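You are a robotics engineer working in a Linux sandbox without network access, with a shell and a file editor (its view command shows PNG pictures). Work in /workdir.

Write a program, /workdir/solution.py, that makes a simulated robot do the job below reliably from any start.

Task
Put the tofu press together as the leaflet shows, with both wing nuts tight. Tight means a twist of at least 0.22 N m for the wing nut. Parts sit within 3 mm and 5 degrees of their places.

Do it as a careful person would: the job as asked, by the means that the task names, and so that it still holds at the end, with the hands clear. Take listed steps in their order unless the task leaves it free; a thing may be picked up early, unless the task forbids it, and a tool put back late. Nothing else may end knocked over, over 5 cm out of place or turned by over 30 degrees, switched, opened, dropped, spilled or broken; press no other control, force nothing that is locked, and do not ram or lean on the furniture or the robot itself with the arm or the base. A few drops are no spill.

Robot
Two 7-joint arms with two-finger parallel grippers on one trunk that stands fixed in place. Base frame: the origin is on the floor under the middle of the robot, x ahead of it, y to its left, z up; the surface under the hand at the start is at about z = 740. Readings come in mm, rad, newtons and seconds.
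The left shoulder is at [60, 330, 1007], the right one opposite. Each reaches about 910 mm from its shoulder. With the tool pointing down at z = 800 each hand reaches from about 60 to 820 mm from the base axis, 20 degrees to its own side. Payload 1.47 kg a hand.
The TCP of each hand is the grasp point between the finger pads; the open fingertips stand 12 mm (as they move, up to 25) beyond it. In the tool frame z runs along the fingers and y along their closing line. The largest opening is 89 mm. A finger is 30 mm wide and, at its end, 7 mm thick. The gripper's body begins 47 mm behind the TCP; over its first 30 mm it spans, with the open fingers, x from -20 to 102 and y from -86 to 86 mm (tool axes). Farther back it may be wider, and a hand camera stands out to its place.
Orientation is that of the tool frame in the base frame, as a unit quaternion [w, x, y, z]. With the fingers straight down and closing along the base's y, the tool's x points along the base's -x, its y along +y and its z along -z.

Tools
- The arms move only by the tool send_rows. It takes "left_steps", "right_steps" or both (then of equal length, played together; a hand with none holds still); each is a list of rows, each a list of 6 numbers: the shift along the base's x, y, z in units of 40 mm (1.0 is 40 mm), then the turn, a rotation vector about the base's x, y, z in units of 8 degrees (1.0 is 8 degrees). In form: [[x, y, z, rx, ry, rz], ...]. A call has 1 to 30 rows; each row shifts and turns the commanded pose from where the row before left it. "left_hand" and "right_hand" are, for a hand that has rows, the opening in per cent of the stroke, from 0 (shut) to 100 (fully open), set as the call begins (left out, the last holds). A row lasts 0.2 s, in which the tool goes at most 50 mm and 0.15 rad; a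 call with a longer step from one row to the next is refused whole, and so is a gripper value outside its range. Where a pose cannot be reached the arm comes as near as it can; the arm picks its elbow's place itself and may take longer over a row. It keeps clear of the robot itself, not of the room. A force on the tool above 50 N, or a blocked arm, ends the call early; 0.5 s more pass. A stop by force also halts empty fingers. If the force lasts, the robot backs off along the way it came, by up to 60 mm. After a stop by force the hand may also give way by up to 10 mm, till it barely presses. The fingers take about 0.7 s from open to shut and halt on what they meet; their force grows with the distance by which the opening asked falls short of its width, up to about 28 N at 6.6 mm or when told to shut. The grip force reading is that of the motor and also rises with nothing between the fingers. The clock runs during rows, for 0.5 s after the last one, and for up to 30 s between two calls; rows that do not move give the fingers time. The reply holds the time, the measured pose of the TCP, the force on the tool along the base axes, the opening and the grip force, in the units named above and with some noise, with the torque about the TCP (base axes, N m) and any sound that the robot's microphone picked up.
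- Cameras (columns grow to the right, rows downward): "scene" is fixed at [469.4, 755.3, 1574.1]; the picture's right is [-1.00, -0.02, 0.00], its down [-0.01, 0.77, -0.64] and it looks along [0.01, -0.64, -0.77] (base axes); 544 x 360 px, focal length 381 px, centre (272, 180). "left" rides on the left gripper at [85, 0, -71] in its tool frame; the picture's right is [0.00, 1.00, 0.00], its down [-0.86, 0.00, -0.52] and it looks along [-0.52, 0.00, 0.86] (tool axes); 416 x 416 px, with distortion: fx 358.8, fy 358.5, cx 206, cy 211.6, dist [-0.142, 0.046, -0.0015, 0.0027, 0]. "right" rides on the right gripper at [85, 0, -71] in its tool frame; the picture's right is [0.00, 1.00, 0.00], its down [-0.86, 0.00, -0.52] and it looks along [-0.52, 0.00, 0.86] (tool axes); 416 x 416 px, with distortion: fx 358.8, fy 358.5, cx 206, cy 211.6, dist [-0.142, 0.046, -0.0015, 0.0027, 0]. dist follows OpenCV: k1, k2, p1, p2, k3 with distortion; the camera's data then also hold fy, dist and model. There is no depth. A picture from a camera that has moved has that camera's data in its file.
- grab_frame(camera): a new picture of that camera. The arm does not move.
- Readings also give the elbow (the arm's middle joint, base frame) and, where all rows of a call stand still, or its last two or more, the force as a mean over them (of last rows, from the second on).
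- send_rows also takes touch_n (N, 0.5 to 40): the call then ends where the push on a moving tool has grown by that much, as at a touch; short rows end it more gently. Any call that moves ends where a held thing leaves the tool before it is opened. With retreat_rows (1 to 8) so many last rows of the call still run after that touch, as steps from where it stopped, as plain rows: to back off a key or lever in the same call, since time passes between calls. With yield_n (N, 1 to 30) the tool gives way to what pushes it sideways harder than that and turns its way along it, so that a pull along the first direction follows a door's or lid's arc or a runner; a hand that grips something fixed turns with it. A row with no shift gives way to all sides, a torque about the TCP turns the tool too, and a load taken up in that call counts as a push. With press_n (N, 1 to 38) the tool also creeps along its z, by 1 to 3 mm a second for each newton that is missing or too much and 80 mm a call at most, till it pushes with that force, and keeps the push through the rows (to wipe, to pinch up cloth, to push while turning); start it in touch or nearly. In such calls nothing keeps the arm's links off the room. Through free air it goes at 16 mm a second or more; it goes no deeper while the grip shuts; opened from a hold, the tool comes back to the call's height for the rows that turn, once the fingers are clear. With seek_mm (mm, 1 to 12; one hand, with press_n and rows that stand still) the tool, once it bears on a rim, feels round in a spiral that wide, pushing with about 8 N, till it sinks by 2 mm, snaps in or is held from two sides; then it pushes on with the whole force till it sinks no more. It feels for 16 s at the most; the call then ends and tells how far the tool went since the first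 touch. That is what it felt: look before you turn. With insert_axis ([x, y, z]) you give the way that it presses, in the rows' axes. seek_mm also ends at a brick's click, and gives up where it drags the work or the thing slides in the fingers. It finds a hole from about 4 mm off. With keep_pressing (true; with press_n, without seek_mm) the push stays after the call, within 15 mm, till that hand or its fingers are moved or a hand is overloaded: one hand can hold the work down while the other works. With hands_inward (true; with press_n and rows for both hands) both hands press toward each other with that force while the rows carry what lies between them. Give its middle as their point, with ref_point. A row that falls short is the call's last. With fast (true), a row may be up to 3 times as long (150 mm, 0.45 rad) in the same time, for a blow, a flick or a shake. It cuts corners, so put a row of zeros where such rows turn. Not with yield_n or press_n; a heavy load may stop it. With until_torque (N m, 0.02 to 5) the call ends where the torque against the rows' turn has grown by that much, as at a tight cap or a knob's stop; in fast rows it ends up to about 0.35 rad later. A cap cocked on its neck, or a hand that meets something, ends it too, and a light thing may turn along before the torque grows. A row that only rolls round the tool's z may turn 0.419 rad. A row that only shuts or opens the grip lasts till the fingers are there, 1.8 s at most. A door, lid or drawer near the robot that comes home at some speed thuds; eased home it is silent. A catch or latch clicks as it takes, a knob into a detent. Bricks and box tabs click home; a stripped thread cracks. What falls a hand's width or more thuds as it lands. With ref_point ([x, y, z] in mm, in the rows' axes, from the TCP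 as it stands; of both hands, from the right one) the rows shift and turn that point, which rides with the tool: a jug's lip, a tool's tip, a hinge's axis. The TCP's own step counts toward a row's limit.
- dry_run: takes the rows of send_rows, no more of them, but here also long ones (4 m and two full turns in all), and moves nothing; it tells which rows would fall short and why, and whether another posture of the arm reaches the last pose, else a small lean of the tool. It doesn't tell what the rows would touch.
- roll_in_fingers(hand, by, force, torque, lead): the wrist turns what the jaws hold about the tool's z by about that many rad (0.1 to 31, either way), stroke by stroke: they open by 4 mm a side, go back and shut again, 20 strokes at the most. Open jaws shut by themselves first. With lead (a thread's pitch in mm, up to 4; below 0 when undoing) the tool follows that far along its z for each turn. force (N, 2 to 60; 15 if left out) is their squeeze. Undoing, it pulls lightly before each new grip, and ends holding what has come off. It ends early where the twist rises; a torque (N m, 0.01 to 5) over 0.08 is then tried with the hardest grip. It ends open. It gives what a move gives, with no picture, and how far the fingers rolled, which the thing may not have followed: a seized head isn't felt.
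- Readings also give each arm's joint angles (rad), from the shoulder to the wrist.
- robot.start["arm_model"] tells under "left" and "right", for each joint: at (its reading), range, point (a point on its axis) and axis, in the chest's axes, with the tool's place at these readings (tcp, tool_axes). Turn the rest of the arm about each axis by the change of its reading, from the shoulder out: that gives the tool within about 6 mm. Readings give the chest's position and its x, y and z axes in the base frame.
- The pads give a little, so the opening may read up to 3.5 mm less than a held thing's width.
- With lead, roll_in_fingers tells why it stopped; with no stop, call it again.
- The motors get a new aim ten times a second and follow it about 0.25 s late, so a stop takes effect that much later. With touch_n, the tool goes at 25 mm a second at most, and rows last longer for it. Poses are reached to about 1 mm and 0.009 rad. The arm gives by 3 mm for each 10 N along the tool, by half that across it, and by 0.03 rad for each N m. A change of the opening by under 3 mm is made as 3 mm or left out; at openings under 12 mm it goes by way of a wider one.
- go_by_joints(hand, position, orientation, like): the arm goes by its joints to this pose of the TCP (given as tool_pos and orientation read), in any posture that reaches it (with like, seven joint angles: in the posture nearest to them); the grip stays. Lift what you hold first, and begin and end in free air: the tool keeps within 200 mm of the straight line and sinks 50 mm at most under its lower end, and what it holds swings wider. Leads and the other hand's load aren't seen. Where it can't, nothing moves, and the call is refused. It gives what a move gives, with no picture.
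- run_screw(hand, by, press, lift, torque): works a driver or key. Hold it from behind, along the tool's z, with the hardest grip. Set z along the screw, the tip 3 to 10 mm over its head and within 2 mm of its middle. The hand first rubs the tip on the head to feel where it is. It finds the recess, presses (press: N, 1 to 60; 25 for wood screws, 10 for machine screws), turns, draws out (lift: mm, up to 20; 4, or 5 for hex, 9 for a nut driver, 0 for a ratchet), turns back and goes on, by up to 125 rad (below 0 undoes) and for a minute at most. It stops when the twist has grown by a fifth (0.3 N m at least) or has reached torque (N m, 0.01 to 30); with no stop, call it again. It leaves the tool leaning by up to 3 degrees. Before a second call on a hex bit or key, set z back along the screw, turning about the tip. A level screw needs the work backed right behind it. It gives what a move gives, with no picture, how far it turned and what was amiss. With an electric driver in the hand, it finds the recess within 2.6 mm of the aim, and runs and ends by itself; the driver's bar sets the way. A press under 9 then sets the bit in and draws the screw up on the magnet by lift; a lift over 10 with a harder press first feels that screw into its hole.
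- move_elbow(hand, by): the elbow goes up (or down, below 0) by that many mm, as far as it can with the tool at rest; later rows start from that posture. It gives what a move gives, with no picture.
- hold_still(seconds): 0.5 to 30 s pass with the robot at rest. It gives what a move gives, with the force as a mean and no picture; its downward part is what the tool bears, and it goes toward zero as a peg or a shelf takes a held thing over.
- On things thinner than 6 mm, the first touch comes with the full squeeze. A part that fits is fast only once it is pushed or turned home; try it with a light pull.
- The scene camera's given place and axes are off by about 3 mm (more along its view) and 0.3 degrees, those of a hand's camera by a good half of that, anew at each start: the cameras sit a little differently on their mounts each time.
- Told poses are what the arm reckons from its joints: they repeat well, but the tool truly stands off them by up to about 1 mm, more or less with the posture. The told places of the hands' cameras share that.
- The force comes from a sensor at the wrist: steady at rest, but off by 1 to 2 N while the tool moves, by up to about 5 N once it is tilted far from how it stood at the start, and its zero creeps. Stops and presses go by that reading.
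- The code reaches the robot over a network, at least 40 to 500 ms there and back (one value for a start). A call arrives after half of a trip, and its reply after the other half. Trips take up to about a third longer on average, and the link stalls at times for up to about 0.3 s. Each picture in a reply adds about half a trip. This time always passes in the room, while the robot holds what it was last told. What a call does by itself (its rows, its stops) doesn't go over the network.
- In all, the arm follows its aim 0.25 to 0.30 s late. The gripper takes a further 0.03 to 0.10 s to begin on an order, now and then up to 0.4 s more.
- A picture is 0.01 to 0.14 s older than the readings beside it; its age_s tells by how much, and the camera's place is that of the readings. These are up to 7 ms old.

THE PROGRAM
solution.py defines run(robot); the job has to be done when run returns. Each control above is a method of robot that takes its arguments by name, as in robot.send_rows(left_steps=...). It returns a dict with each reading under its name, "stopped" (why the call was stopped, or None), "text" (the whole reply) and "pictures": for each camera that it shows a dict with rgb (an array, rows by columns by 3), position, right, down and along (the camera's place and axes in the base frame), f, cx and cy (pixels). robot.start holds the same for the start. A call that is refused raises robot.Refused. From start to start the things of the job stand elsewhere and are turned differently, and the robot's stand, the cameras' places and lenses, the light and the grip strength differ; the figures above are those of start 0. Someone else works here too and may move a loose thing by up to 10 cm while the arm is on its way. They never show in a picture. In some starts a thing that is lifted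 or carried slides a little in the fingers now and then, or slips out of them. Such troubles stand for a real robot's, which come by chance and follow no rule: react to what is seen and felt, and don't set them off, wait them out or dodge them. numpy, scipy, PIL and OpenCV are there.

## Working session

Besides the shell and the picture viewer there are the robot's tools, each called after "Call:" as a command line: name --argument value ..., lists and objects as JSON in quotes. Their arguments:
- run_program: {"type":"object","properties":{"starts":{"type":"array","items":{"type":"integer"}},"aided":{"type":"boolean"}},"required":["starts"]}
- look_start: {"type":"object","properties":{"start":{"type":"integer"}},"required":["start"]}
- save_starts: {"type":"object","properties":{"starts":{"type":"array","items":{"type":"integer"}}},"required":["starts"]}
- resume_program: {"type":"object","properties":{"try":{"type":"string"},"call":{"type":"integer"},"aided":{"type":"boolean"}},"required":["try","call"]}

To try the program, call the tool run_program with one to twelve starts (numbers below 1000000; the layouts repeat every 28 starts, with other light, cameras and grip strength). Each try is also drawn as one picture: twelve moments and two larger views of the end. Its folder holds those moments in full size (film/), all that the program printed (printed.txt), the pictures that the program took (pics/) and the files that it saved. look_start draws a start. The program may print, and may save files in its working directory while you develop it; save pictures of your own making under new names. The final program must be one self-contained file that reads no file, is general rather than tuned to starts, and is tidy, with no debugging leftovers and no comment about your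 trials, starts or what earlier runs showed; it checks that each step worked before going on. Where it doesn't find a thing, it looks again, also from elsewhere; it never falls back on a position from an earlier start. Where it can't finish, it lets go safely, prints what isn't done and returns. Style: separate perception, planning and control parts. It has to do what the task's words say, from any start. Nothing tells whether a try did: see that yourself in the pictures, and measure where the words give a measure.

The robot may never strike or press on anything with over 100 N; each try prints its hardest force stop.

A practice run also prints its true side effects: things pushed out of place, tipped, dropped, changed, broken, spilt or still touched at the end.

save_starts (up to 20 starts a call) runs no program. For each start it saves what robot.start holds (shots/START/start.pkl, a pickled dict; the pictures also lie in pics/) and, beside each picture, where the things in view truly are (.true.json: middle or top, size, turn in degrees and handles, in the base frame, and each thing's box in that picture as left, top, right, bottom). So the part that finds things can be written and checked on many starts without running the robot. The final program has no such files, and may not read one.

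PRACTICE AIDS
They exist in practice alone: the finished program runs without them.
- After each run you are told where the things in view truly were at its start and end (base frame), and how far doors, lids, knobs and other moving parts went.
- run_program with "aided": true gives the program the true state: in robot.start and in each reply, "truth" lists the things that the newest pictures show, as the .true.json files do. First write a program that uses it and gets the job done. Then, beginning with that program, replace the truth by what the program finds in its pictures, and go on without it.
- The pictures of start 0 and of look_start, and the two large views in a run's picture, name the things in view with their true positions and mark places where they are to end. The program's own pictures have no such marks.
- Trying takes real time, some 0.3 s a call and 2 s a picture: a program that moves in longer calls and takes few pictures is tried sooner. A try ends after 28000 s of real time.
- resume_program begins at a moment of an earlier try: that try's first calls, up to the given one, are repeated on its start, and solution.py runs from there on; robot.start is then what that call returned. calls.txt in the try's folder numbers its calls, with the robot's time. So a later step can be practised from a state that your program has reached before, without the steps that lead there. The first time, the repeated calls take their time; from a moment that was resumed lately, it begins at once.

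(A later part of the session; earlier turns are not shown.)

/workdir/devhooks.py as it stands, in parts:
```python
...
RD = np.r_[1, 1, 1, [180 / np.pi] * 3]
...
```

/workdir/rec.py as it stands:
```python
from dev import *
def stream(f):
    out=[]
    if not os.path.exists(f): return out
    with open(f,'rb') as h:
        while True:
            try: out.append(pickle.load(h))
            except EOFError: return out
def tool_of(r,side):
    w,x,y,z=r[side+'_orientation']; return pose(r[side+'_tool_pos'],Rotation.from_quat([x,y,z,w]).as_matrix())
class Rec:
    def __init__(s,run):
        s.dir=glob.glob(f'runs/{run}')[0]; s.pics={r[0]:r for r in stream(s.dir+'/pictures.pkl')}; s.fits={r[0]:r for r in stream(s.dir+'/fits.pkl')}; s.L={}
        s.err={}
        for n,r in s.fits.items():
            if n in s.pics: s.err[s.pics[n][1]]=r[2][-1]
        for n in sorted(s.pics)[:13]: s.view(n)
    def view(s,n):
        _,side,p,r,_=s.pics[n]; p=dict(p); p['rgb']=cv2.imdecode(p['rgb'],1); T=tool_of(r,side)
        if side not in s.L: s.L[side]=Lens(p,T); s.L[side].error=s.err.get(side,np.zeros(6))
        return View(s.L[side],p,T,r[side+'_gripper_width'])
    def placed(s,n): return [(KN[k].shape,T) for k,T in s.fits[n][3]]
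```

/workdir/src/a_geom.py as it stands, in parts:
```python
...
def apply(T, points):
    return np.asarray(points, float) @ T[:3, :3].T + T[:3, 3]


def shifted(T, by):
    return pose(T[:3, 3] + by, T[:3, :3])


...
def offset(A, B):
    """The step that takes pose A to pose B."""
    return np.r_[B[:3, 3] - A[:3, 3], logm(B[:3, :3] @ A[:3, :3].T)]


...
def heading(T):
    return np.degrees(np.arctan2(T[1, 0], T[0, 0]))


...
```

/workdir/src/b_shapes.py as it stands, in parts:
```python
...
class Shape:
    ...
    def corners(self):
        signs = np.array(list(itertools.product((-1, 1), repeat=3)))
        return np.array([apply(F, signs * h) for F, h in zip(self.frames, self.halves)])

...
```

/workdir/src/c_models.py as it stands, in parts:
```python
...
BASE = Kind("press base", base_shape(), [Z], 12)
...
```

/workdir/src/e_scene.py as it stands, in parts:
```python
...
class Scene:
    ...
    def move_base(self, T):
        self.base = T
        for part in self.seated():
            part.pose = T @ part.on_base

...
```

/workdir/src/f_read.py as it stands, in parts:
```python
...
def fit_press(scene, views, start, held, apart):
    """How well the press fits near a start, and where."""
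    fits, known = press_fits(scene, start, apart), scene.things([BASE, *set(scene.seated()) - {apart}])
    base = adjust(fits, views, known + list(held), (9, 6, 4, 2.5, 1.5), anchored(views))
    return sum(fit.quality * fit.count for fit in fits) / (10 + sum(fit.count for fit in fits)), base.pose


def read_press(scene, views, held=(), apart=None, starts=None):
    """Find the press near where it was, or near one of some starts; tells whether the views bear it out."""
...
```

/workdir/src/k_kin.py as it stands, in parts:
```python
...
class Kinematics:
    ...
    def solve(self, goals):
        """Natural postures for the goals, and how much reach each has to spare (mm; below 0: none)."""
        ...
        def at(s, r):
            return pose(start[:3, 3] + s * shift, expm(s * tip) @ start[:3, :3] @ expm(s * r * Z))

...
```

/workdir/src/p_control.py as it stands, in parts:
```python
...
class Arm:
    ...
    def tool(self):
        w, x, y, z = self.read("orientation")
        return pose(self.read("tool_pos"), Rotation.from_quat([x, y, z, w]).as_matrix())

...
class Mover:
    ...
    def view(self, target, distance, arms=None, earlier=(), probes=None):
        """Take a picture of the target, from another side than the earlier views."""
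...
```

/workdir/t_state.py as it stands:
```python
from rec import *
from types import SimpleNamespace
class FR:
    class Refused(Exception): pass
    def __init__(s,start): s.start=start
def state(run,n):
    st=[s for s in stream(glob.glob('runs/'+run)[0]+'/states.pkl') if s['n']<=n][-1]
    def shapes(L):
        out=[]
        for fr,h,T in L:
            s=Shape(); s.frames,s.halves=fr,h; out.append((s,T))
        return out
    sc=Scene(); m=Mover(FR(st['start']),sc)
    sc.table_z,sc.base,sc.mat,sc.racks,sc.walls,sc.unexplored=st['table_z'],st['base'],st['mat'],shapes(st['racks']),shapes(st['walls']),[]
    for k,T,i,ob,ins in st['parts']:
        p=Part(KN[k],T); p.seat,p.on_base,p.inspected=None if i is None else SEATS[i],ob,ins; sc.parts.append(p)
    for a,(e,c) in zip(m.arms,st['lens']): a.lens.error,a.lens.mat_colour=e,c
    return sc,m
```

```bash
cd /workdir && cat > tmp/d3.py <<'EOF'
from t_state import *
sc,m=state('021_start7',370); r=Rec('023_start7'); b0=sc.base.copy()
for n in sorted(r.pics)[:9]:
    sc.move_base(b0); v=r.view(n); ok=read_press(sc,[v]); print(n,ok,(offset(b0,sc.base)*RD), v.tool[:3,3], heading(v.tool).round())
L=stream('runs/023_start7/log.pkl'); a=m.arms[1]
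for n,c,arg,rep in L:
    if n<397 and 'right_steps' in arg:
        q=np.array(rep['right_joint angles']); T=tool_of(rep,'right'); qn=a.kinematics.solve([T])[0][0]
        print(n,q.round(2),'nat',qn.round(2),rep['right_elbow'])
        if n==395: print((np.array(arg['right_steps'])*[40,40,40,8,8,8]).round())
EOF
PYTHONPATH=$PYTHONPATH:/workdir python tmp/d3.py; cat src/k_kin.py
```

```text
374 True [-0.1 -0.8 -0.3 -0.  -0.1 -0.2] [307.1 -17.  831.6] 120.0
376 False [0. 0. 0. 0. 0. 0.] [307.6 -45.3 836.8] -0.0
378 False [0. 0. 0. 0. 0. 0.] [329.5 -75.5 832.5] -80.0
381 False [0. 0. 0. 0. 0. 0.] [309.3 -36.6 821.1] -28.0
400 True [-1.   0.4 -0.6 -0.  -0.  -0.1] [ 420.7 -125.7  941.8] -40.0
402 True [-0.8  0.7 -0.2 -0.  -0.  -0.1] [378.1   5.2 968.3] 40.0
404 True [-1.3  0.4 -0.2 -0.1 -0.1 -0.1] [257.8  66.9 942.2] 120.0
406 True [-1.3  0.7 -0.6 -0.  -0.  -0.1] [ 477.1 -249.3  940.3] 100.0
408 True [-0.9  0.6 -0.4  0.  -0.1 -0.2] [ 568.9 -348.7  967.6] 20.0
372 [-0.5 -0.2  1.4  2.5  0.1  0.7 -0.9] nat [ 0.9 -0.  -0.   2.5 -0.2  0.7 -0.6] [34.1, -257.1, 1294.0]
373 [-0.8 -0.2  1.8  2.4  0.   0.8 -1.1] nat [ 1.   0.1 -0.   2.4 -0.3  0.8 -0.9] [49.0, -241.9, 1290.9]
375 [-0.3 -0.6  1.4  2.7  0.7  0.6  0.5] nat [ 0.9 -0.2  0.   2.7 -0.6  0.5  1.4] [-83.7, -226.9, 1245.8]
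377 [-0.6 -0.6  1.3  2.6  1.   0.9  1.3] nat [ 0.7 -0.1 -0.   2.7  0.4  0.5  1.8] [-23.9, -203.2, 1263.1]
379 [-0.6 -0.6  1.4  2.6  0.9  0.8  1.1] nat [ 0.8 -0.1 -0.   2.6  0.2  0.6  1.6] [-26.0, -201.8, 1262.1]
380 [-0.7 -0.5  1.6  2.5  0.7  0.8  0.8] nat [ 0.9 -0.  -0.   2.5  0.   0.6  1.4] [-17.0, -203.0, 1265.0]
382 [-0.7 -0.5  1.7  2.5  0.8  0.7  0.8] nat [ 0.9  0.  -0.   2.6 -0.   0.6  1.4] [-11.0, -193.9, 1261.9]
383 [-0.9 -0.5  1.9  2.5  0.9  0.7  0.7] nat [ 0.9  0.1 -0.   2.6 -0.   0.4  1.4] [4.8, -171.0, 1252.1]
384 [-0.9 -0.5  1.9  2.5  0.9  0.7  0.7] nat [ 0.9  0.1 -0.   2.6 -0.   0.4  1.4] [4.8, -171.0, 1252.1]
385 [-0.9 -0.5  1.9  2.5  0.9  0.7  0.7] nat [ 0.9  0.1 -0.   2.6 -0.   0.4  1.4] [4.8, -171.0, 1252.1]
386 [-0.9 -0.5  1.9  2.5  0.9  0.7  0.7] nat [ 0.9  0.1 -0.   2.6 -0.   0.4  1.4] [4.8, -171.0, 1252.1]
387 [-0.9 -0.5  1.9  2.5  0.9  0.7  0.7] nat [ 0.9  0.1 -0.   2.6 -0.   0.4  1.4] [5.0, -169.9, 1252.0]
388 [-0.9 -0.5  1.9  2.5  0.9  0.6  0.7] nat [ 0.9  0.1 -0.   2.6 -0.   0.4  1.4] [5.0, -169.1, 1251.2]
389 [-0.9 -0.5  1.9  2.5  0.9  0.6  0.7] nat [ 0.9  0.1 -0.   2.6 -0.   0.4  1.4] [5.0, -169.1, 1251.2]
390 [-0.9 -0.5  1.9  2.5  0.9  0.6  0.7] nat [ 0.9  0.1 -0.   2.6 -0.   0.4  1.4] [5.9, -169.1, 1251.0]
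391 [-0.9 -0.5  1.9  2.5  0.9  0.6  0.7] nat [ 0.9  0.1 -0.   2.6 -0.   0.4  1.4] [5.9, -169.1, 1251.0]
392 [-0.9 -0.5  1.9  2.5  0.9  0.7  0.7] nat [ 0.9  0.1 -0.   2.6 -0.   0.4  1.4] [5.1, -170.1, 1251.8]
393 [-0.8 -0.5  1.7  2.5  0.8  0.7  0.8] nat [ 0.9  0.  -0.   2.6 -0.   0.5  1.4] [-6.7, -191.1, 1262.0]
394 [-1.1 -0.5  1.9  2.4  0.8  0.8  0.7] nat [ 0.8  0.1 -0.   2.4 -0.   0.6  1.3] [27.1, -162.9, 1251.0]
395 [-0.8 -0.2  0.4  2.1  0.1  1.2  0. ] nat [-0.4 -0.2 -0.   2.1 -0.   1.2  0.1] [59.9, -298.1, 1303.1]
[[  0.   0.  31.  -0.  -0.   0.]
 [  0.   0.  31.  -0.  -0.   0.]
 [  0.   0.  31.   0.  -0.   0.]
 [  0.   0.  31.   0.  -0.   0.]
 [  0.   0.  31.  -0.  -0.   0.]
 [  0.   0.  31.   0.  -0.   0.]
 [  0.   0.  31.   0.  -0.   0.]
 [  0.   0.   0.   0.   0.   0.]
 [  6. -35.   0.   0.   0.  -0.]
 [  6. -35.   0.   0.   0.  -0.]
 [  6. -35.   0.   0.   0.  -0.]
 [  6. -35.   0.   0.   0.  -0.]
 [  6. -35.   0.   0.   0.  -0.]
 [  6. -35.   0.   0.   0.  -0.]
 [  6. -35.   0.   0.   0.  -0.]
 [  6. -35.   0.   0.   0.  -0.]
 [  6. -35.   0.   0.   0.  -0.]
 [  6. -35.   0.   0.   0.  -0.]
 [  6. -35.   0.   0.   0.  -0.]
 [  6. -35.   0.   0.   0.  -0.]
 [  6. -35.   0.   0.   0.  -0.]
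 [  0.   0.   0.   0.   0.   0.]
 [  0.   0.   0.   0.   0.   0.]
 [  0.   0.   0.   0.   0.   0.]]
396 [-0.8 -0.1  0.6  2.4  0.5  0.8  0.9] nat [-0.2 -0.1  0.   2.4  0.4  0.8  0.9] [97.9, -329.1, 1301.9]
# ======================================================================================
# Planning: postures, viewpoints, routes and grasps.
# ======================================================================================
class Kinematics:
    """Forward and inverse kinematics of one arm, for many postures at once."""

    def __init__(self, start, side):
        model = start["arm_model"][side]
        chest = pose(start["chest position"], orthonormal(np.array(start["chest axes"]).T))
        self.zero = np.array(model["at"], float)
        self.limits = np.array(model["range"], float)
        self.points = apply(chest, model["point"])
        self.axes = unit(np.array(model["axis"]) @ chest[:3, :3].T)
        self.tool = chest @ pose(model["tcp"], orthonormal(np.array(model["tool_axes"]).T))
        self.skews = np.array([np.cross(np.eye(3), a) for a in self.axes])
        self.shoulder = self.points[0]
        self.sense = np.sign(self.axes[6] @ self.tool[:3, 2])

    def forward(self, q):
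        """Tool poses, and a point on and the direction of every joint axis."""
        R, t = np.tile(np.eye(3), (len(q), 1, 1)), np.zeros((len(q), 3))
        points, axes = np.empty((2, len(q), 7, 3))
        for i, K in enumerate(self.skews):
            points[:, i], axes[:, i] = R @ self.points[i] + t, R @ self.axes[i]
            a = (q[:, i] - self.zero[i])[:, None, None]
            R = R @ (np.eye(3) + np.sin(a) * K + (1 - np.cos(a)) * (K @ K))
            t = points[:, i] - R @ self.points[i]
        T = np.tile(np.eye(4), (len(q), 1, 1))
        T[:, :3, :3], T[:, :3, 3] = R, t
        return T @ self.tool, points, axes

    def track(self, q, goals, rounds):
        """Joint angles near q that reach the goals with the elbow up, and what is missing (mm)."""
        q = np.array(q, float)
        for _ in range(rounds):
            T, points, axes = self.forward(q)
            spin = logm(goals[:, :3, :3] @ T[:, :3, :3].transpose(0, 2, 1))
            error = np.hstack([goals[:, :3, 3] - T[:, :3, 3], 200 * spin])
            J = np.concatenate([np.cross(axes, T[:, None, :3, 3] - points), 200 * axes], 2)
            ease = np.zeros_like(q)
            ease[:, 2] = -0.1 * np.sin(q[:, 2])
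            rest = error - np.einsum("nij,ni->nj", J, ease)
            step = ease + (J @ np.linalg.solve(J.transpose(0, 2, 1) @ J + 100 * np.eye(6), rest[..., None]))[..., 0]
            q += step / np.maximum(1, np.abs(step).max(1, keepdims=True) / 0.5)
            q[:, :6] = np.clip(q[:, :6], self.limits[:6, 0] + 0.1, self.limits[:6, 1] - 0.1)
        return q, np.linalg.norm(error, axis=1)

    def solve(self, goals):
        """Natural postures for the goals, and how much reach each has to spare (mm; below 0: none)."""
        goals = np.array(goals)
        out = goals[:, :3, 3] - 247 * goals[:, :3, 2] - self.shoulder
        seed = np.tile([0, 0.1, 0, 1.6, 0, 1.4, 0], (len(goals), 1))
        seed[:, 0] = np.arctan2(out[:, 1], out[:, 0]) * np.sign(self.axes[0, 2])
        T = self.forward(seed)[0]
        roll = np.arctan2(np.einsum("ni,ni->n", goals[:, :3, 0], T[:, :3, 1]),
                          np.einsum("ni,ni->n", goals[:, :3, 0], T[:, :3, 0]))
        seed[:, 6] = roll * self.sense
        q, missing = self.track(seed, goals, 22)
        q[:, 6] = (q[:, 6] + np.pi) % (2 * np.pi) - np.pi
        spare = 649 - np.linalg.norm(self.forward(q)[1][:, 4] - self.shoulder, axis=1)
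        return q, np.where(missing < 1.5, spare, -missing)

    def winding(self, goals):
        """How far the wrist is wound clockwise from the middle of its range at these goals (degrees)."""
        return np.degrees(self.sense * self.solve(goals)[0][:, 6])

    def forearm(self, q):
        """A box round the forearm in this posture, and its pose."""
        elbow, wrist = self.forward(np.array([q]))[1][0, 3:5]
        return Shape().box([-50, -50, -50], [50, 50, np.linalg.norm(wrist - elbow)]), pose(elbow, swing(Z, wrist - elbow))

    def may_reach(self, goals):
        return np.linalg.norm(goals[:, :3, 3] - 247 * goals[:, :3, 2] - self.shoulder, axis=1) < 725

    def path(self, q, start, goal, stride=36.0, spin=0.14, roll_rate=0.3):
        """Poses from start to goal along a straight line, rolling the way the last joint allows."""
        tip = logm(swing(start[:3, 2], goal[:3, 2]))
        rest = (expm(tip) @ start[:3, :3]).T @ goal[:3, :3]
        roll = np.arctan2(rest[1, 0], rest[0, 0])
        shift = goal[:3, 3] - start[:3, 3]

        def at(s, r):
            return pose(start[:3, 3] + s * shift, expm(s * tip) @ start[:3, :3] @ expm(s * r * Z))

        if np.linalg.norm(shift) > 30 or abs(roll) + np.linalg.norm(tip) > 0.3:
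            rolls = [roll, roll - 2 * np.pi * (np.sign(roll) or 1)]
            qs = np.array([q, q])
            for s in np.linspace(0, 1, 13)[1:]:
                qs, _ = self.track(qs, np.array([at(s, r) for r in rolls]), 2)
            roll = rolls[int(abs(qs[0, 6]) > abs(qs[1, 6]) + 0.25)]
        only_rolls = np.linalg.norm(tip) < 0.03 and np.linalg.norm(shift) < 2
        turning = np.hypot(np.linalg.norm(tip), roll) / (roll_rate if only_rolls else spin)
        n = int(np.ceil(max(1, np.linalg.norm(shift) / stride, turning)))
        return [at((i + 1) / n, roll) for i in range(n)]
```

```bash
cd /workdir && cat > tmp/d3.py <<'EOF'
from t_state import *
sc,m=state('021_start7',370); r=Rec('023_start7'); b0=sc.base.copy()
for n in sorted(r.pics)[9:]:
    v=r.view(n)
    if v.at(v.lens.valid,apply(b0,BASE.corners[:8])).sum()<2: continue
    q,T=max((fit_press(sc,[v],shifted(b0,[0,dy,0]),(),None) for dy in (0,-9)),key=lambda f:f[0])
    if q>0.4: print(n,'%.2f'%q,(offset(b0,T)*RD)[[0,1,5]],end=' | ')
EOF
PYTHONPATH=$PYTHONPATH:/workdir python tmp/d3.py
```

```text
410 0.65 [-0.9  0.5 -0.2] | 430 0.54 [-0.4  0.6 -0.2] | 432 0.65 [-1.  -0.1 -0.1] | 434 0.54 [-0.9  0.7 -0.1] | 437 0.57 [-1.4  0.8 -0. ] | 464 0.60 [-1.4  0.8 -0.1] | 488 0.62 [-0.8  0.1 -0.2] | 490 0.60 [-0.8  1.2 -0.1] | 492 0.56 [-0.3  0.7  0.2] | 499 0.48 [-1.3 -0.2 -0.1] | 512 0.56 [-1.5  0.5 -0. ] | 525 0.60 [-0.8  0.2 -0.2] | 527 0.57 [-1.4  1.1  0.2] | 529 0.58 [-0.4  0.7  0.1] | 536 0.50 [-0.7  0.1 -0.3] | 550 0.63 [-1.1  0.6 -0.1] | 552 0.57 [-0.3  0.5 -0.1] | 554 0.60 [-0.9  0.5 -0.1] | 557 0.58 [ 0.2  0.1 -0.1] | 581 0.57 [-0.1 -0.2 -0.2] | 585 0.59 [-1.2  0.3  0. ] | 588 0.67 [-0.5  1.5 -0.3] | 598 0.54 [-0.3  0.6 -0.1] | 600 0.65 [-0.4  0.8 -0.1] | 603 0.56 [-0.1  0.4  0.1] | 606 0.48 [-0.9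  0.1 -0. ] | 627 0.52 [-2.2 -7.9 -0.4] | 631 0.49 [-2.2 -9.  -0.4] | 650 0.61 [-1.9 -9.3 -0.5] | 652 0.62 [-2.  -8.9 -0.4] | 654 0.59 [-1.  -9.  -0.3] | 657 0.60 [-1.7 -8.  -0.4] | 663 0.51 [-1.4 -7.7 -0.8] | 688 0.62 [-1.8 -9.7 -0.5] | 690 0.59 [-1.8 -9.2 -0.4] | 692 0.60 [-1.2 -9.  -0.2] | 695 0.59 [-2.1 -7.1 -0.4] | 697 0.57 [-1.6 -9.  -0.6] | 720 0.60 [-1.1 -9.  -0.2] | 722 0.62 [-1.8 -8.5 -0.5] | 724 0.68 [-2.1 -8.1 -0.4] | 
```

```bash
cd /workdir && ls && wc -l src/*.py
```

```text
ba.py
build.py
camlib.py
col.py
dev.py
devhooks.py
dims.py
ex2.py
ex_lib.py
gmm.py
kin.py
lab.py
mont.py
pics
plan1.py
plan2.py
rec.py
rec_survey.py
resume.py
runs
shots
solution.py
src
start0
sub.py
t1.py
t_cal.py
t_fing.py
t_j.py
t_leaf.py
t_lid.py
t_log.py
t_plan.py
t_search.py
t_show.py
t_side.py
t_state.py
t_stress.py
t_survey.py
t_time.py
t_zoom.py
tmp
tools_m.py
tr.sh
    96 src/a_geom.py
   137 src/b_shapes.py
   178 src/c_models.py
   380 src/d_vision.py
    82 src/e_scene.py
   206 src/f_read.py
    96 src/k_kin.py
    95 src/m_plan.py
   429 src/n_grasp.py
   246 src/p_control.py
   211 src/q_observe.py
   385 src/r_job.py
  2541 total
```

```bash
cd /workdir && cat src/p_control.py src/q_observe.py
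```

```text
# ======================================================================================
# Control: the two arms.
# ======================================================================================
ROW_UNITS = np.r_[[40.0] * 3, [np.radians(8)] * 3]
STILL = np.zeros(6)


class Link:
    """The robot and its latest readings."""

    def __init__(self, robot):
        self.robot, self.readings = robot, dict(robot.start)

    def call(self, control, **arguments):
        try:
            reply = getattr(self.robot, control)(**arguments)
        except self.robot.Refused as refusal:
            raise Trouble(f"{control} was refused: {refusal}")
        record(self, control, arguments, reply)  #DEV
        if "left_tool_pos" in reply:
            self.readings = reply
        return reply


class Arm:
    """One arm with its gripper and camera."""

    def __init__(self, link, side):
        self.link, self.side = link, side
        self.kinematics = Kinematics(link.robot.start, side)
        self.lens = Lens(link.robot.start["pictures"][side], self.tool)
        outward = np.sign(self.kinematics.shoulder[1])
        self.home = pose([440, 490 * outward, 1015], yawed(180 + 30 * outward))
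        self.other = self.held = self.in_hand = self.held_width = None

    def read(self, name):
        return self.link.readings[f"{self.side}_{name}"]

    @property
    def tool(self):
        w, x, y, z = self.read("orientation")
        return pose(self.read("tool_pos"), Rotation.from_quat([x, y, z, w]).as_matrix())

    @property
    def joints(self):
        return np.array(self.read("joint angles"), float)

    @property
    def width(self):
        return float(self.read("gripper_width"))

    @property
    def winding(self):
        return np.degrees(self.kinematics.sense * self.joints[6])

    @property
    def parked(self):
        return gap(self.tool, self.home)[0] < 20

    def shape(self):
        """The hand and what it holds, in the tool frame."""
        shape = hand_shape(self.width)
        return shape.add(self.held.kind.shape, self.in_hand) if self.held else shape

    def send(self, steps, width=None, **options):
        """Play steps (mm and rad) as rows; gives the reason why they were stopped, if they were."""
        rows = [(step / ROW_UNITS).tolist() for step in steps]
        if width is not None:
            options[f"{self.side}_hand"] = float(np.clip(100 * width / STROKE, 0, 100))
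        for first in range(0, len(rows), 30):
            stopped = self.link.call("send_rows", **{f"{self.side}_steps": rows[first:first + 30]}, **options)["stopped"]
            if stopped:
                return stopped
        return None

    def steps_through(self, waypoints):
        steps, at, q = [], self.tool, self.joints
        for waypoint in waypoints:
            poses = [at] + self.kinematics.path(q, at, waypoint)
            steps += [offset(a, b) for a, b in zip(poses, poses[1:])] + [STILL]
            at, q = waypoint, self.kinematics.solve([waypoint])[0][0] if len(waypoints) > 1 else q
        return steps

    def move(self, *waypoints, width=None):
        """Go through free air along straight lines, coming down the last bit by feel, and check the arrival."""
        goal, steps = waypoints[-1], self.steps_through(waypoints)
        to_go = np.cumsum([np.linalg.norm(step[:3]) for step in steps[::-1]])[::-1]
        free = np.sum(to_go[1:] > 25) if steps[-2][2] < -1 and goal[2, 3] < 930 else len(steps)
        stopped = self.send(steps[:free], width) or self.send(steps[free:], width, touch_n=10)
        distance, spin = gap(self.tool, goal)
        self.check_hold()
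        if stopped or distance > 8 or spin > 4:
            raise Trouble(f"the {self.side} hand was stopped {distance:.0f} mm and {spin:.0f} degrees from its aim")

    def creep(self, step, force, stride=5.0):
        """Make a small step slowly, or stop where the push has grown by this force; tells whether it has."""
        rows = int(max(np.linalg.norm(step[:3]) / stride, np.linalg.norm(step[3:]) / 0.04)) + 1
        return bool(self.send([step / rows] * rows + [STILL], touch_n=force))

    def settle(self, goal, within=0.8, points=np.zeros((1, 3)), tries=4):
        """Creep up on a near pose until these points of the tool frame are in place; tells whether the way was free."""
        for attempt in range(tries):
            miss = (apply(goal, points) - apply(self.tool, points)) * [1, 1, 0.4]
            if np.linalg.norm(miss, axis=1).max() < within and gap(self.tool, goal)[1] < 0.7:
                break
            if self.creep(offset(self.tool, goal) * (0.6 if attempt else 1), 6):
                return False
        return True

    def roll(self, degrees, per_row, **options):
        """Turn about the vertical, clockwise from above; gives how far it went and whether it was stopped."""
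        rows, before = int(abs(degrees) / per_row) + 1, self.winding
        stopped = self.send([np.r_[0, 0, 0, -np.radians(degrees / rows) * Z]] * rows + [STILL], **options)
        return (self.winding - before if stopped else degrees), bool(stopped)

    def natural(self):
        """The posture with the elbow up for the tool's pose, and whether the arm has strayed far from it."""
        q = self.kinematics.solve([self.tool])[0][0]
        elbows = self.kinematics.forward(np.array([q, self.joints]))[1][:, 3]
        return q, abs(self.joints[2]) > 1.4 or np.linalg.norm(elbows[0] - elbows[1]) > 120

    def straighten(self):
        """Bring the arm back to its natural posture if it can, the tool staying where it is."""
        with contextlib.suppress(Trouble):
            self.link.call("move_elbow", hand=self.side, by=200)
        with contextlib.suppress(Trouble):
            self.link.call("go_by_joints", hand=self.side, position=self.read("tool_pos"),
                           orientation=self.read("orientation"), like=self.natural()[0].tolist())

    def wrench(self):
        return np.array(self.read("ft_force")), np.array(self.read("ft_torque"))

    def twist(self):
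        return self.read("ft_torque")[2]

    def feel(self, shift, force, stride=3.0):
        return self.creep(np.r_[shift, 0, 0, 0], force, stride)

    def probe(self, shift, force, step=0.7):
        """Go by tiny steps until the push against them, read at rest, has grown by this force; tells whether it has."""
        way = unit(shift)
        self.send([STILL] * 2)
        zero = way @ self.read("ft_force")
        for _ in range(round(np.linalg.norm(shift) / step)):
            self.send([np.r_[step * way, 0, 0, 0], STILL, STILL])
            if zero - way @ self.read("ft_force") > force:
                return True
        return False

    def holds(self):
        """Whether the opening still is that of the grip that was taken."""
        return self.held is not None and abs(self.width - self.held_width) < 3.5

    def check_hold(self):
        if self.held and not self.holds():
            raise Trouble(f"the {self.held.kind.name} has slipped out")

    def grip(self, width):
        self.send([STILL] * 3, width)

    def look(self):
        picture = self.link.call("grab_frame", camera=self.side)["pictures"][self.side]
        return View(self.lens, picture, self.tool, self.width, [(hand_shape(self.other.width), self.other.tool)])

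    def look_both(self):
        """This arm's view and, if the other one stands by, that one's too."""
        return [self.look()] + ([] if self.other.parked else [self.other.look()])


class Mover:
    """Takes one arm at a time about the scene, the other one keeping out of its way."""

    def __init__(self, robot, scene):
        self.link, self.scene = Link(robot), scene
        self.arms = [Arm(self.link, side) for side in ("left", "right")]
        for arm, other in (self.arms, self.arms[::-1]):
            arm.other, foot = other, pose(arm.kinematics.shoulder)
            scene.walls.append((Shape().box([-90, -90, -300], [80, 90, 0]), foot))

    def obstacles(self, arm, without=(), beside=False):
        """What the arm must keep clear of, with the other hand parked or, beside it, where it is."""
        other = arm.other
        hand = Shape().add(other.shape(), grow=15), other.tool if beside else other.home
        return self.scene.obstacles(without, [hand] + [other.kinematics.forearm(other.joints)] * beside)

    def obstacles_without(self, part):
        """For each arm, and under None for both, what is in the way of taking a part."""
        return {None: self.scene.obstacles([part]), **{arm: self.obstacles(arm, [part]) for arm in self.arms}}

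    def park(self, arm):
        if not arm.parked:
            self.go(arm, arm.home, True)
        if abs(arm.joints[2]) > 0.9 or arm.natural()[1]:
            arm.straighten()

    def travel(self, arm, goal, beside=False, width=None):
        if not beside:
            self.park(arm.other)
        if gap(arm.tool, goal)[0] > 60 and arm.natural()[1]:
            self.park(arm)
        self.go(arm, goal, beside, width)

    def go(self, arm, goal, beside, width=None):
        shape = arm.shape() if width is None else arm.shape().add(finger_shape(width))
        arm.move(*route(arm, goal, self.obstacles(arm, beside=beside), shape), width=width)

    def draw_in(self, arm):
        """Bring a part that was lifted near the border well over the mat, as far as the way is free."""
        mat, obstacles = self.scene.mat, self.obstacles(arm, beside=True)
        at, inner = apply(inv(mat), (arm.tool @ arm.in_hand)[:3, 3])[:2], np.subtract(MAT_HALF, 90)
        inward = mat[:3, :2] @ (np.clip(at, -inner, inner) - at)
        tools = np.array([shifted(arm.tool, share * inward) for share in np.linspace(0.1, 1, 10)])
        free = (obstacles.clearance(arm.shape(), tools) > 5) & np.isfinite(strain(arm.kinematics, tools, obstacles))
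        count = np.argmin(np.r_[free, False])
        if 0.1 * count * np.linalg.norm(inward) > 15:
            arm.move(tools[count - 1])

    def reach_any(self, options, beside=False):
        """Take an open hand to the cheapest of some (cost, arm, pose) that it gets to; gives its arm, if any."""
        for _, arm, tool in sorted(options, key=lambda option: option[0]):
            try:
                self.travel(arm, tool, beside, STROKE)
                return arm
            except Trouble as trouble:
                print(f"Trying another viewpoint: {trouble}.")
        return None

    def view(self, target, distance, arms=None, earlier=(), probes=None):
        """Take a picture of the target, from another side than the earlier views."""
        eyes = [view.eye for view in earlier]
        arm = self.reach_any([(cost + 4 * arm.parked, arm, tool) for arm in arms or self.arms
                              for cost, tool in viewpoints(arm, target, distance, self.obstacles(arm), eyes, probes)[:3]])
        if arm:
            return arm.look()
        if distance > 420:
            raise Trouble("no viewpoint can be reached")
        nearer = target + 25 * unit((np.array([400, 0, 0]) - target) * [1, 1, 0])
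        return self.view(nearer, distance + 35, arms, earlier, probes)

    def stand_by(self, arm, way):
        """Post an arm to watch what the other one holds, out of the way of these poses of that one's tool."""
        options = side_viewpoints(arm, arm.other, way, self.scene)[:5]
        if not self.reach_any([(cost, arm, tool) for cost, tool in options], True):
            self.park(arm)


class Observer:
    """Takes the cameras where they are needed to keep the scene up to date."""

    SEARCH_ORDER = [BAR, PLATE, LONG_WALL, LID, SHORT_WALL, WASHER, NUT]

    def __init__(self, mover):
        self.mover, self.scene, self.press_in_doubt = mover, mover.scene, False

    def views_of(self, target, distance, count, arms=None, probes=None):
        views = []
        for _ in range(count):
            views.append(self.mover.view(target, distance, arms, views, probes))
        return views

    def table_frame(self):
        """A frame on the mat under the base: y along the base and to the left, x away from the robot."""
        along = self.scene.base[:3, 0] * np.sign(self.scene.base[1, 0])
        return pose(self.scene.base[:3, 3] - BASE_THICKNESS * Z, np.array([np.cross(along, Z), along, Z]).T)

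    def find_base(self, views):
        """Search for the base, bare or with parts on it, in more and more views."""
        scene, area = self.scene, ((250, -400), (850, 450))
        for spot in ((520, 50), (520, -150), (520, 250), (660, 50), (420, 50)):
            views.append(self.mover.view(np.r_[spot, scene.table_z + 20], 450, earlier=views[2:]))
            search = Search(BASE, views, scene.things([BASE, *scene.seated()]), scene.ground(with_press=False),
                            covered_by={part.kind.shape.colour for part in scene.seated()} - {"dark"})
            if scene.seated():
                guesses = search.guesses(search.spots(*area), 8)
                if read_press(scene, views, starts=[BASE.nearest(search.climb(T), scene.base) for T in guesses]):
                    return
                continue
            fits = search.run(*area)
            trace('base', *[(f.pose[:3, 3], f.quality, f.purity, f.count) for f in fits[:1]])  #DEV
            if fits and fits[0].quality > 0.3:
                found = fits[0].pose if scene.base is None else BASE.nearest(fits[0].pose, scene.base)
                return scene.move_base(level_pose(found, found[2, 3]))
        raise Trouble("the base is nowhere to be seen")

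    def survey(self):
        """Find the base, the mat, the leaflet and the parts, and calibrate both cameras on the way."""
        scene, mover = self.scene, self.mover
        if RESUMED: return True  #DEV
        self.find_base([View(arm.lens, mover.link.robot.start["pictures"][arm.side], arm.tool, arm.width)
                        for arm in mover.arms])
        frame = self.table_frame()
        scene.unexplored = [(Shape().box([-260, -600, 0], [260, 600, 96]).box([220, -600, 0], [600, 600, 256]), frame)]
        zones, middle, own = [], [], []
        for arm in mover.arms[::-1]:
            end = apply(frame, 300 * np.sign(arm.home[1, 3]) * Y)
            middle += self.views_of(frame[:3, 3], 335, 3, [arm])
            scene.base = calibrate(scene, middle[-3:]).pose
            zones.append((self.views_of(end, 400, 3, [arm]), end, 260))
            own.append(middle[-3:] + zones[-1][0])
        scene.table_z, views = scene.base[2, 3] - BASE_TOP, own[0] + own[1]
        read_mat(scene, views)
        read_leaflet(scene, views)
        read_parts(scene, zones + [(middle, frame[:3, 3], 260)], self.SEARCH_ORDER)
        bases = [calibrate(scene, some).pose for some in own]
        trace('bases', bases[0][:3, 3], bases[1][:3, 3], [a.lens.error * RD for a in mover.arms])  #DEV
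        scene.base = nudged(bases[0], offset(*bases) / 2)
        scene.table_z = scene.base[2, 3] - BASE_TOP
        scene.mat[2, 3] = scene.table_z + MAT_THICKNESS
        for part in scene.parts:
            part.pose = refit(scene, part, showing(views, part) or views).pose
        read_racks(scene)
        scene.unexplored = []
        return True

    def review(self, near, distance=330, wanted=None, guess=None):
        """Look round a place: forget the loose parts that are gone, find new ones, and try harder for a wanted kind."""
        scene = self.scene
        near = np.r_[near[:2], scene.table_z + MAT_THICKNESS]
        views = self.views_of(near, distance, 3)
        for part in [p for p in scene.parts if not (p.seat or p.held) and len(showing(views, p)) > 1]:
            fit = refit(scene, part, showing(views, part))
            trace('   review', part.kind.name, part.pose[:3, 3].round(), 'q %.2f p %.2f n %d' % (fit.quality, fit.purity, fit.count))  #DEV
            if believable(part.kind, fit) and fit.count > 120:
                part.pose = fit.pose
            elif fit.count > 80 and fit.quality < 0.4 and not believable(part.kind, fit):
                scene.parts.remove(part)
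        before, zones = scene.missing(wanted), [(views, near, 0.6 * distance)]
        if guess:
            fit = refit(scene, guess, views)
            trace('   guess', guess.kind.name, fit.pose[:3, 3].round(), 'q %.2f p %.2f n %d' % (fit.quality, fit.purity, fit.count))  #DEV
            if believable(wanted, fit) and fit.quality > 0.65 and scene.has_room(wanted, fit.pose):
                scene.parts.append(Part(wanted, fit.pose))
        read_parts(scene, zones, self.SEARCH_ORDER)
        if scene.missing(wanted) == before:
            read_parts(scene, zones, [wanted], askew=True)
        sketch('review', views, [(p.kind.shape, p.pose) for p in scene.parts if not p.held])  #DEV
        return scene.missing(wanted) < before

    def hunt(self, kind):
        """Look all over the table until a loose part of this kind turns up."""
        frame = self.table_frame()
        for distance in (380, 290):
            for spot in itertools.product((-110, 110), (0, -200, 200, -400, 400)):
                if self.review(apply(frame, [*spot, 0]), distance, kind):
                    return
        raise Impasse(f"no {kind.name} is to be seen")

    def relocate(self, part, *spots):
        """Find a part anew that was let go or lost: round where it last was, else round these spots."""
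        known = list(self.scene.parts)
        self.scene.parts.remove(part)
        for spot in (part.pose[:3, 3], *spots):
            if self.review(spot, wanted=part.kind, guess=part):
                break
        for found in set(self.scene.loose(part.kind)) - set(known):
            if gap(found.pose, part.pose)[0] < 10:
                found.failed = part.failed
            for seat in self.scene.free_seats(part.kind):
                if sits_well(self.scene, part.kind, seat, found.pose):
                    self.scene.settle(found, seat, found.pose)

    def inspect(self, part):
        """Make out from close by how a small part lies."""
        scene, kind, at = self.scene, part.kind, part.pose[:3, 3]
        views = self.views_of(at, 190, 3, probes=apply(part.pose, kind.corners[::5]))
        search = Search(kind, views, scene.things([part]), scene.ground())
        fits = [refit(scene, part, views)]
        fits += [refit(scene, part, views, fit.pose) for fit in search.run(at[:2] - 15, at[:2] + 15, 8)[:3]]
        best = max(fits, key=lambda fit: fit.quality)
        trace('   inspect', kind.name, best.pose[:3, 3], [(round(angle(f.pose[:3, 2], Z)), f.quality, f.purity) for f in fits])  #DEV
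        sketch('inspect', views, [(kind.shape, best.pose)])  #DEV
        if not believable(kind, best):
            self.relocate(part)
            raise Trouble(f"the {kind.name} is not where it was")
        part.pose, part.inspected = best.pose, True

    def confirm(self, part, arm):
        """See the part once more from where the hand sets out to take it."""
        view = arm.look()
        fit = refit(self.scene, part, [view], reaches=(10, 6, 4, 2.5, 1.5))
        distance, spin = gap(part.pose, fit.pose)
        trace('   confirm', offset(part.pose, fit.pose) * RD, 'q %.2f p %.2f n %d' % (fit.quality, fit.purity, fit.count))  #DEV
        sketch('confirm', [view], [(part.kind.shape, fit.pose)])  #DEV
        if fit.quality < 0.3 or fit.purity < 0.1:
            self.relocate(part)
            raise Trouble(f"the {part.kind.name} is not where it was")
        part.pose = fit.pose
        if distance > 5 or spin > 8:
            part.inspected = False
            raise Trouble(f"the {part.kind.name} lies otherwise than it did")

    def check_grasp(self, arm, views):
        """Make out how a part sits in the fingers; gives how far it has slid, and where the base shows beside it."""
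        kind, before = arm.held.kind, arm.tool @ arm.in_hand
        held, base = read_grasp(self.scene, views, kind, before)
        sketch('align', views, [(kind.shape, held.pose), (BASE.shape, base.pose)] + [(p.kind.shape, base.pose @ p.on_base) for p in self.scene.seated()])  #DEV
        arm.check_hold()
        if held.quality < 0.22:
            raise Trouble(f"the {kind.name} is not held as it should be")
        arm.in_hand = inv(arm.tool) @ held.pose
        return np.linalg.norm(apply(held.pose - before, kind.corners), axis=1).max(), base.pose

    def confirm_held(self, giver, taker):
        """See a part that one hand holds out from where the other sets out to take it."""
        part, views = giver.held, taker.look_both()
        fit = Fit(part.kind.shape, giver.tool @ giver.in_hand, doubt(2.5, 1.5))
        adjust([fit], views, [], (10, 6, 4, 2.5, 1.5), anchored(views))
        trace('   held out', offset(fit.guess, fit.pose) * RD, 'q %.2f n %d' % (fit.quality, fit.count))  #DEV
        sketch('pass', views, [(part.kind.shape, fit.pose)])  #DEV
        if fit.quality < 0.3:
            raise Trouble(f"the {part.kind.name} is not held as it should be")
        part.pose = fit.pose

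    def align(self, arm):
        """See where the press is and how a part sits in the fingers; gives how far the part has slid."""
        views = arm.look_both()
        self.press_in_doubt = not read_press(self.scene, views, [(arm.held.kind.shape, arm.tool @ arm.in_hand)])
        if self.press_in_doubt:
            raise Trouble("the press is not where it was")
        slid, base = self.check_grasp(arm, views)
        self.scene.move_base(base)
        return slid

    def find_press(self):
        """See the press from two sides, and search for it if it has gone."""
        views = self.views_of(self.scene.base[:3, 3], 330, 2)
        if not read_press(self.scene, views):
            self.find_base(views)
            read_press(self.scene, self.views_of(self.scene.base[:3, 3], 330, 2))
        self.press_in_doubt = False

    def is_seated(self, part, seat, arm):
        """Whether a part shows on its seat, from where the arms are or from other sides; else it is found anew."""
        scene, views = self.scene, arm.look_both()
        for count in range(max(len(views), 2 - part.kind.small), len(views) + 3):
            while len(views) < count:
                views.append(self.mover.view(part.pose[:3, 3], 240, [arm], views))
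            read_press(scene, views, apart=part)
            fit = read_seated(scene, part, views)
            trace('   seated? q', fit.quality, fit.count, offset(seat.pose, inv(scene.base) @ part.kind.nearest(fit.pose, scene.base @ seat.pose)) * RD)  #DEV
            sketch('seated', views, [(part.kind.shape, fit.pose), (BASE.shape, scene.base)] + [(p.kind.shape, p.pose) for p in self.scene.seated() if p is not part])  #DEV
            if fit.quality > 0.3 and sits_well(scene, part.kind, seat, fit.pose):
                scene.settle(part, seat, fit.pose)
                return True
        part.seat, part.pose = None, fit.pose
        self.relocate(part)
        return False

    def misplaced(self):
        """The parts that a last look round the press shows off their seats."""
        scene = self.scene
        views = self.views_of(raised(scene.base, 60)[:3, 3], 300, 4)
        read_press(scene, views)
        fits = {part: read_seated(scene, part, views) for part in scene.seated()}
        for p, f in fits.items(): trace('   end', p.kind.name, f.quality, f.count, offset(p.seat.pose, inv(scene.base) @ p.kind.nearest(f.pose, scene.base @ p.seat.pose)) * RD)  #DEV
        return [part for part, fit in fits.items()
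                if fit.count > 100 and (fit.quality < 0.15 or not sits_well(scene, part.kind, part.seat, fit.pose))]
```

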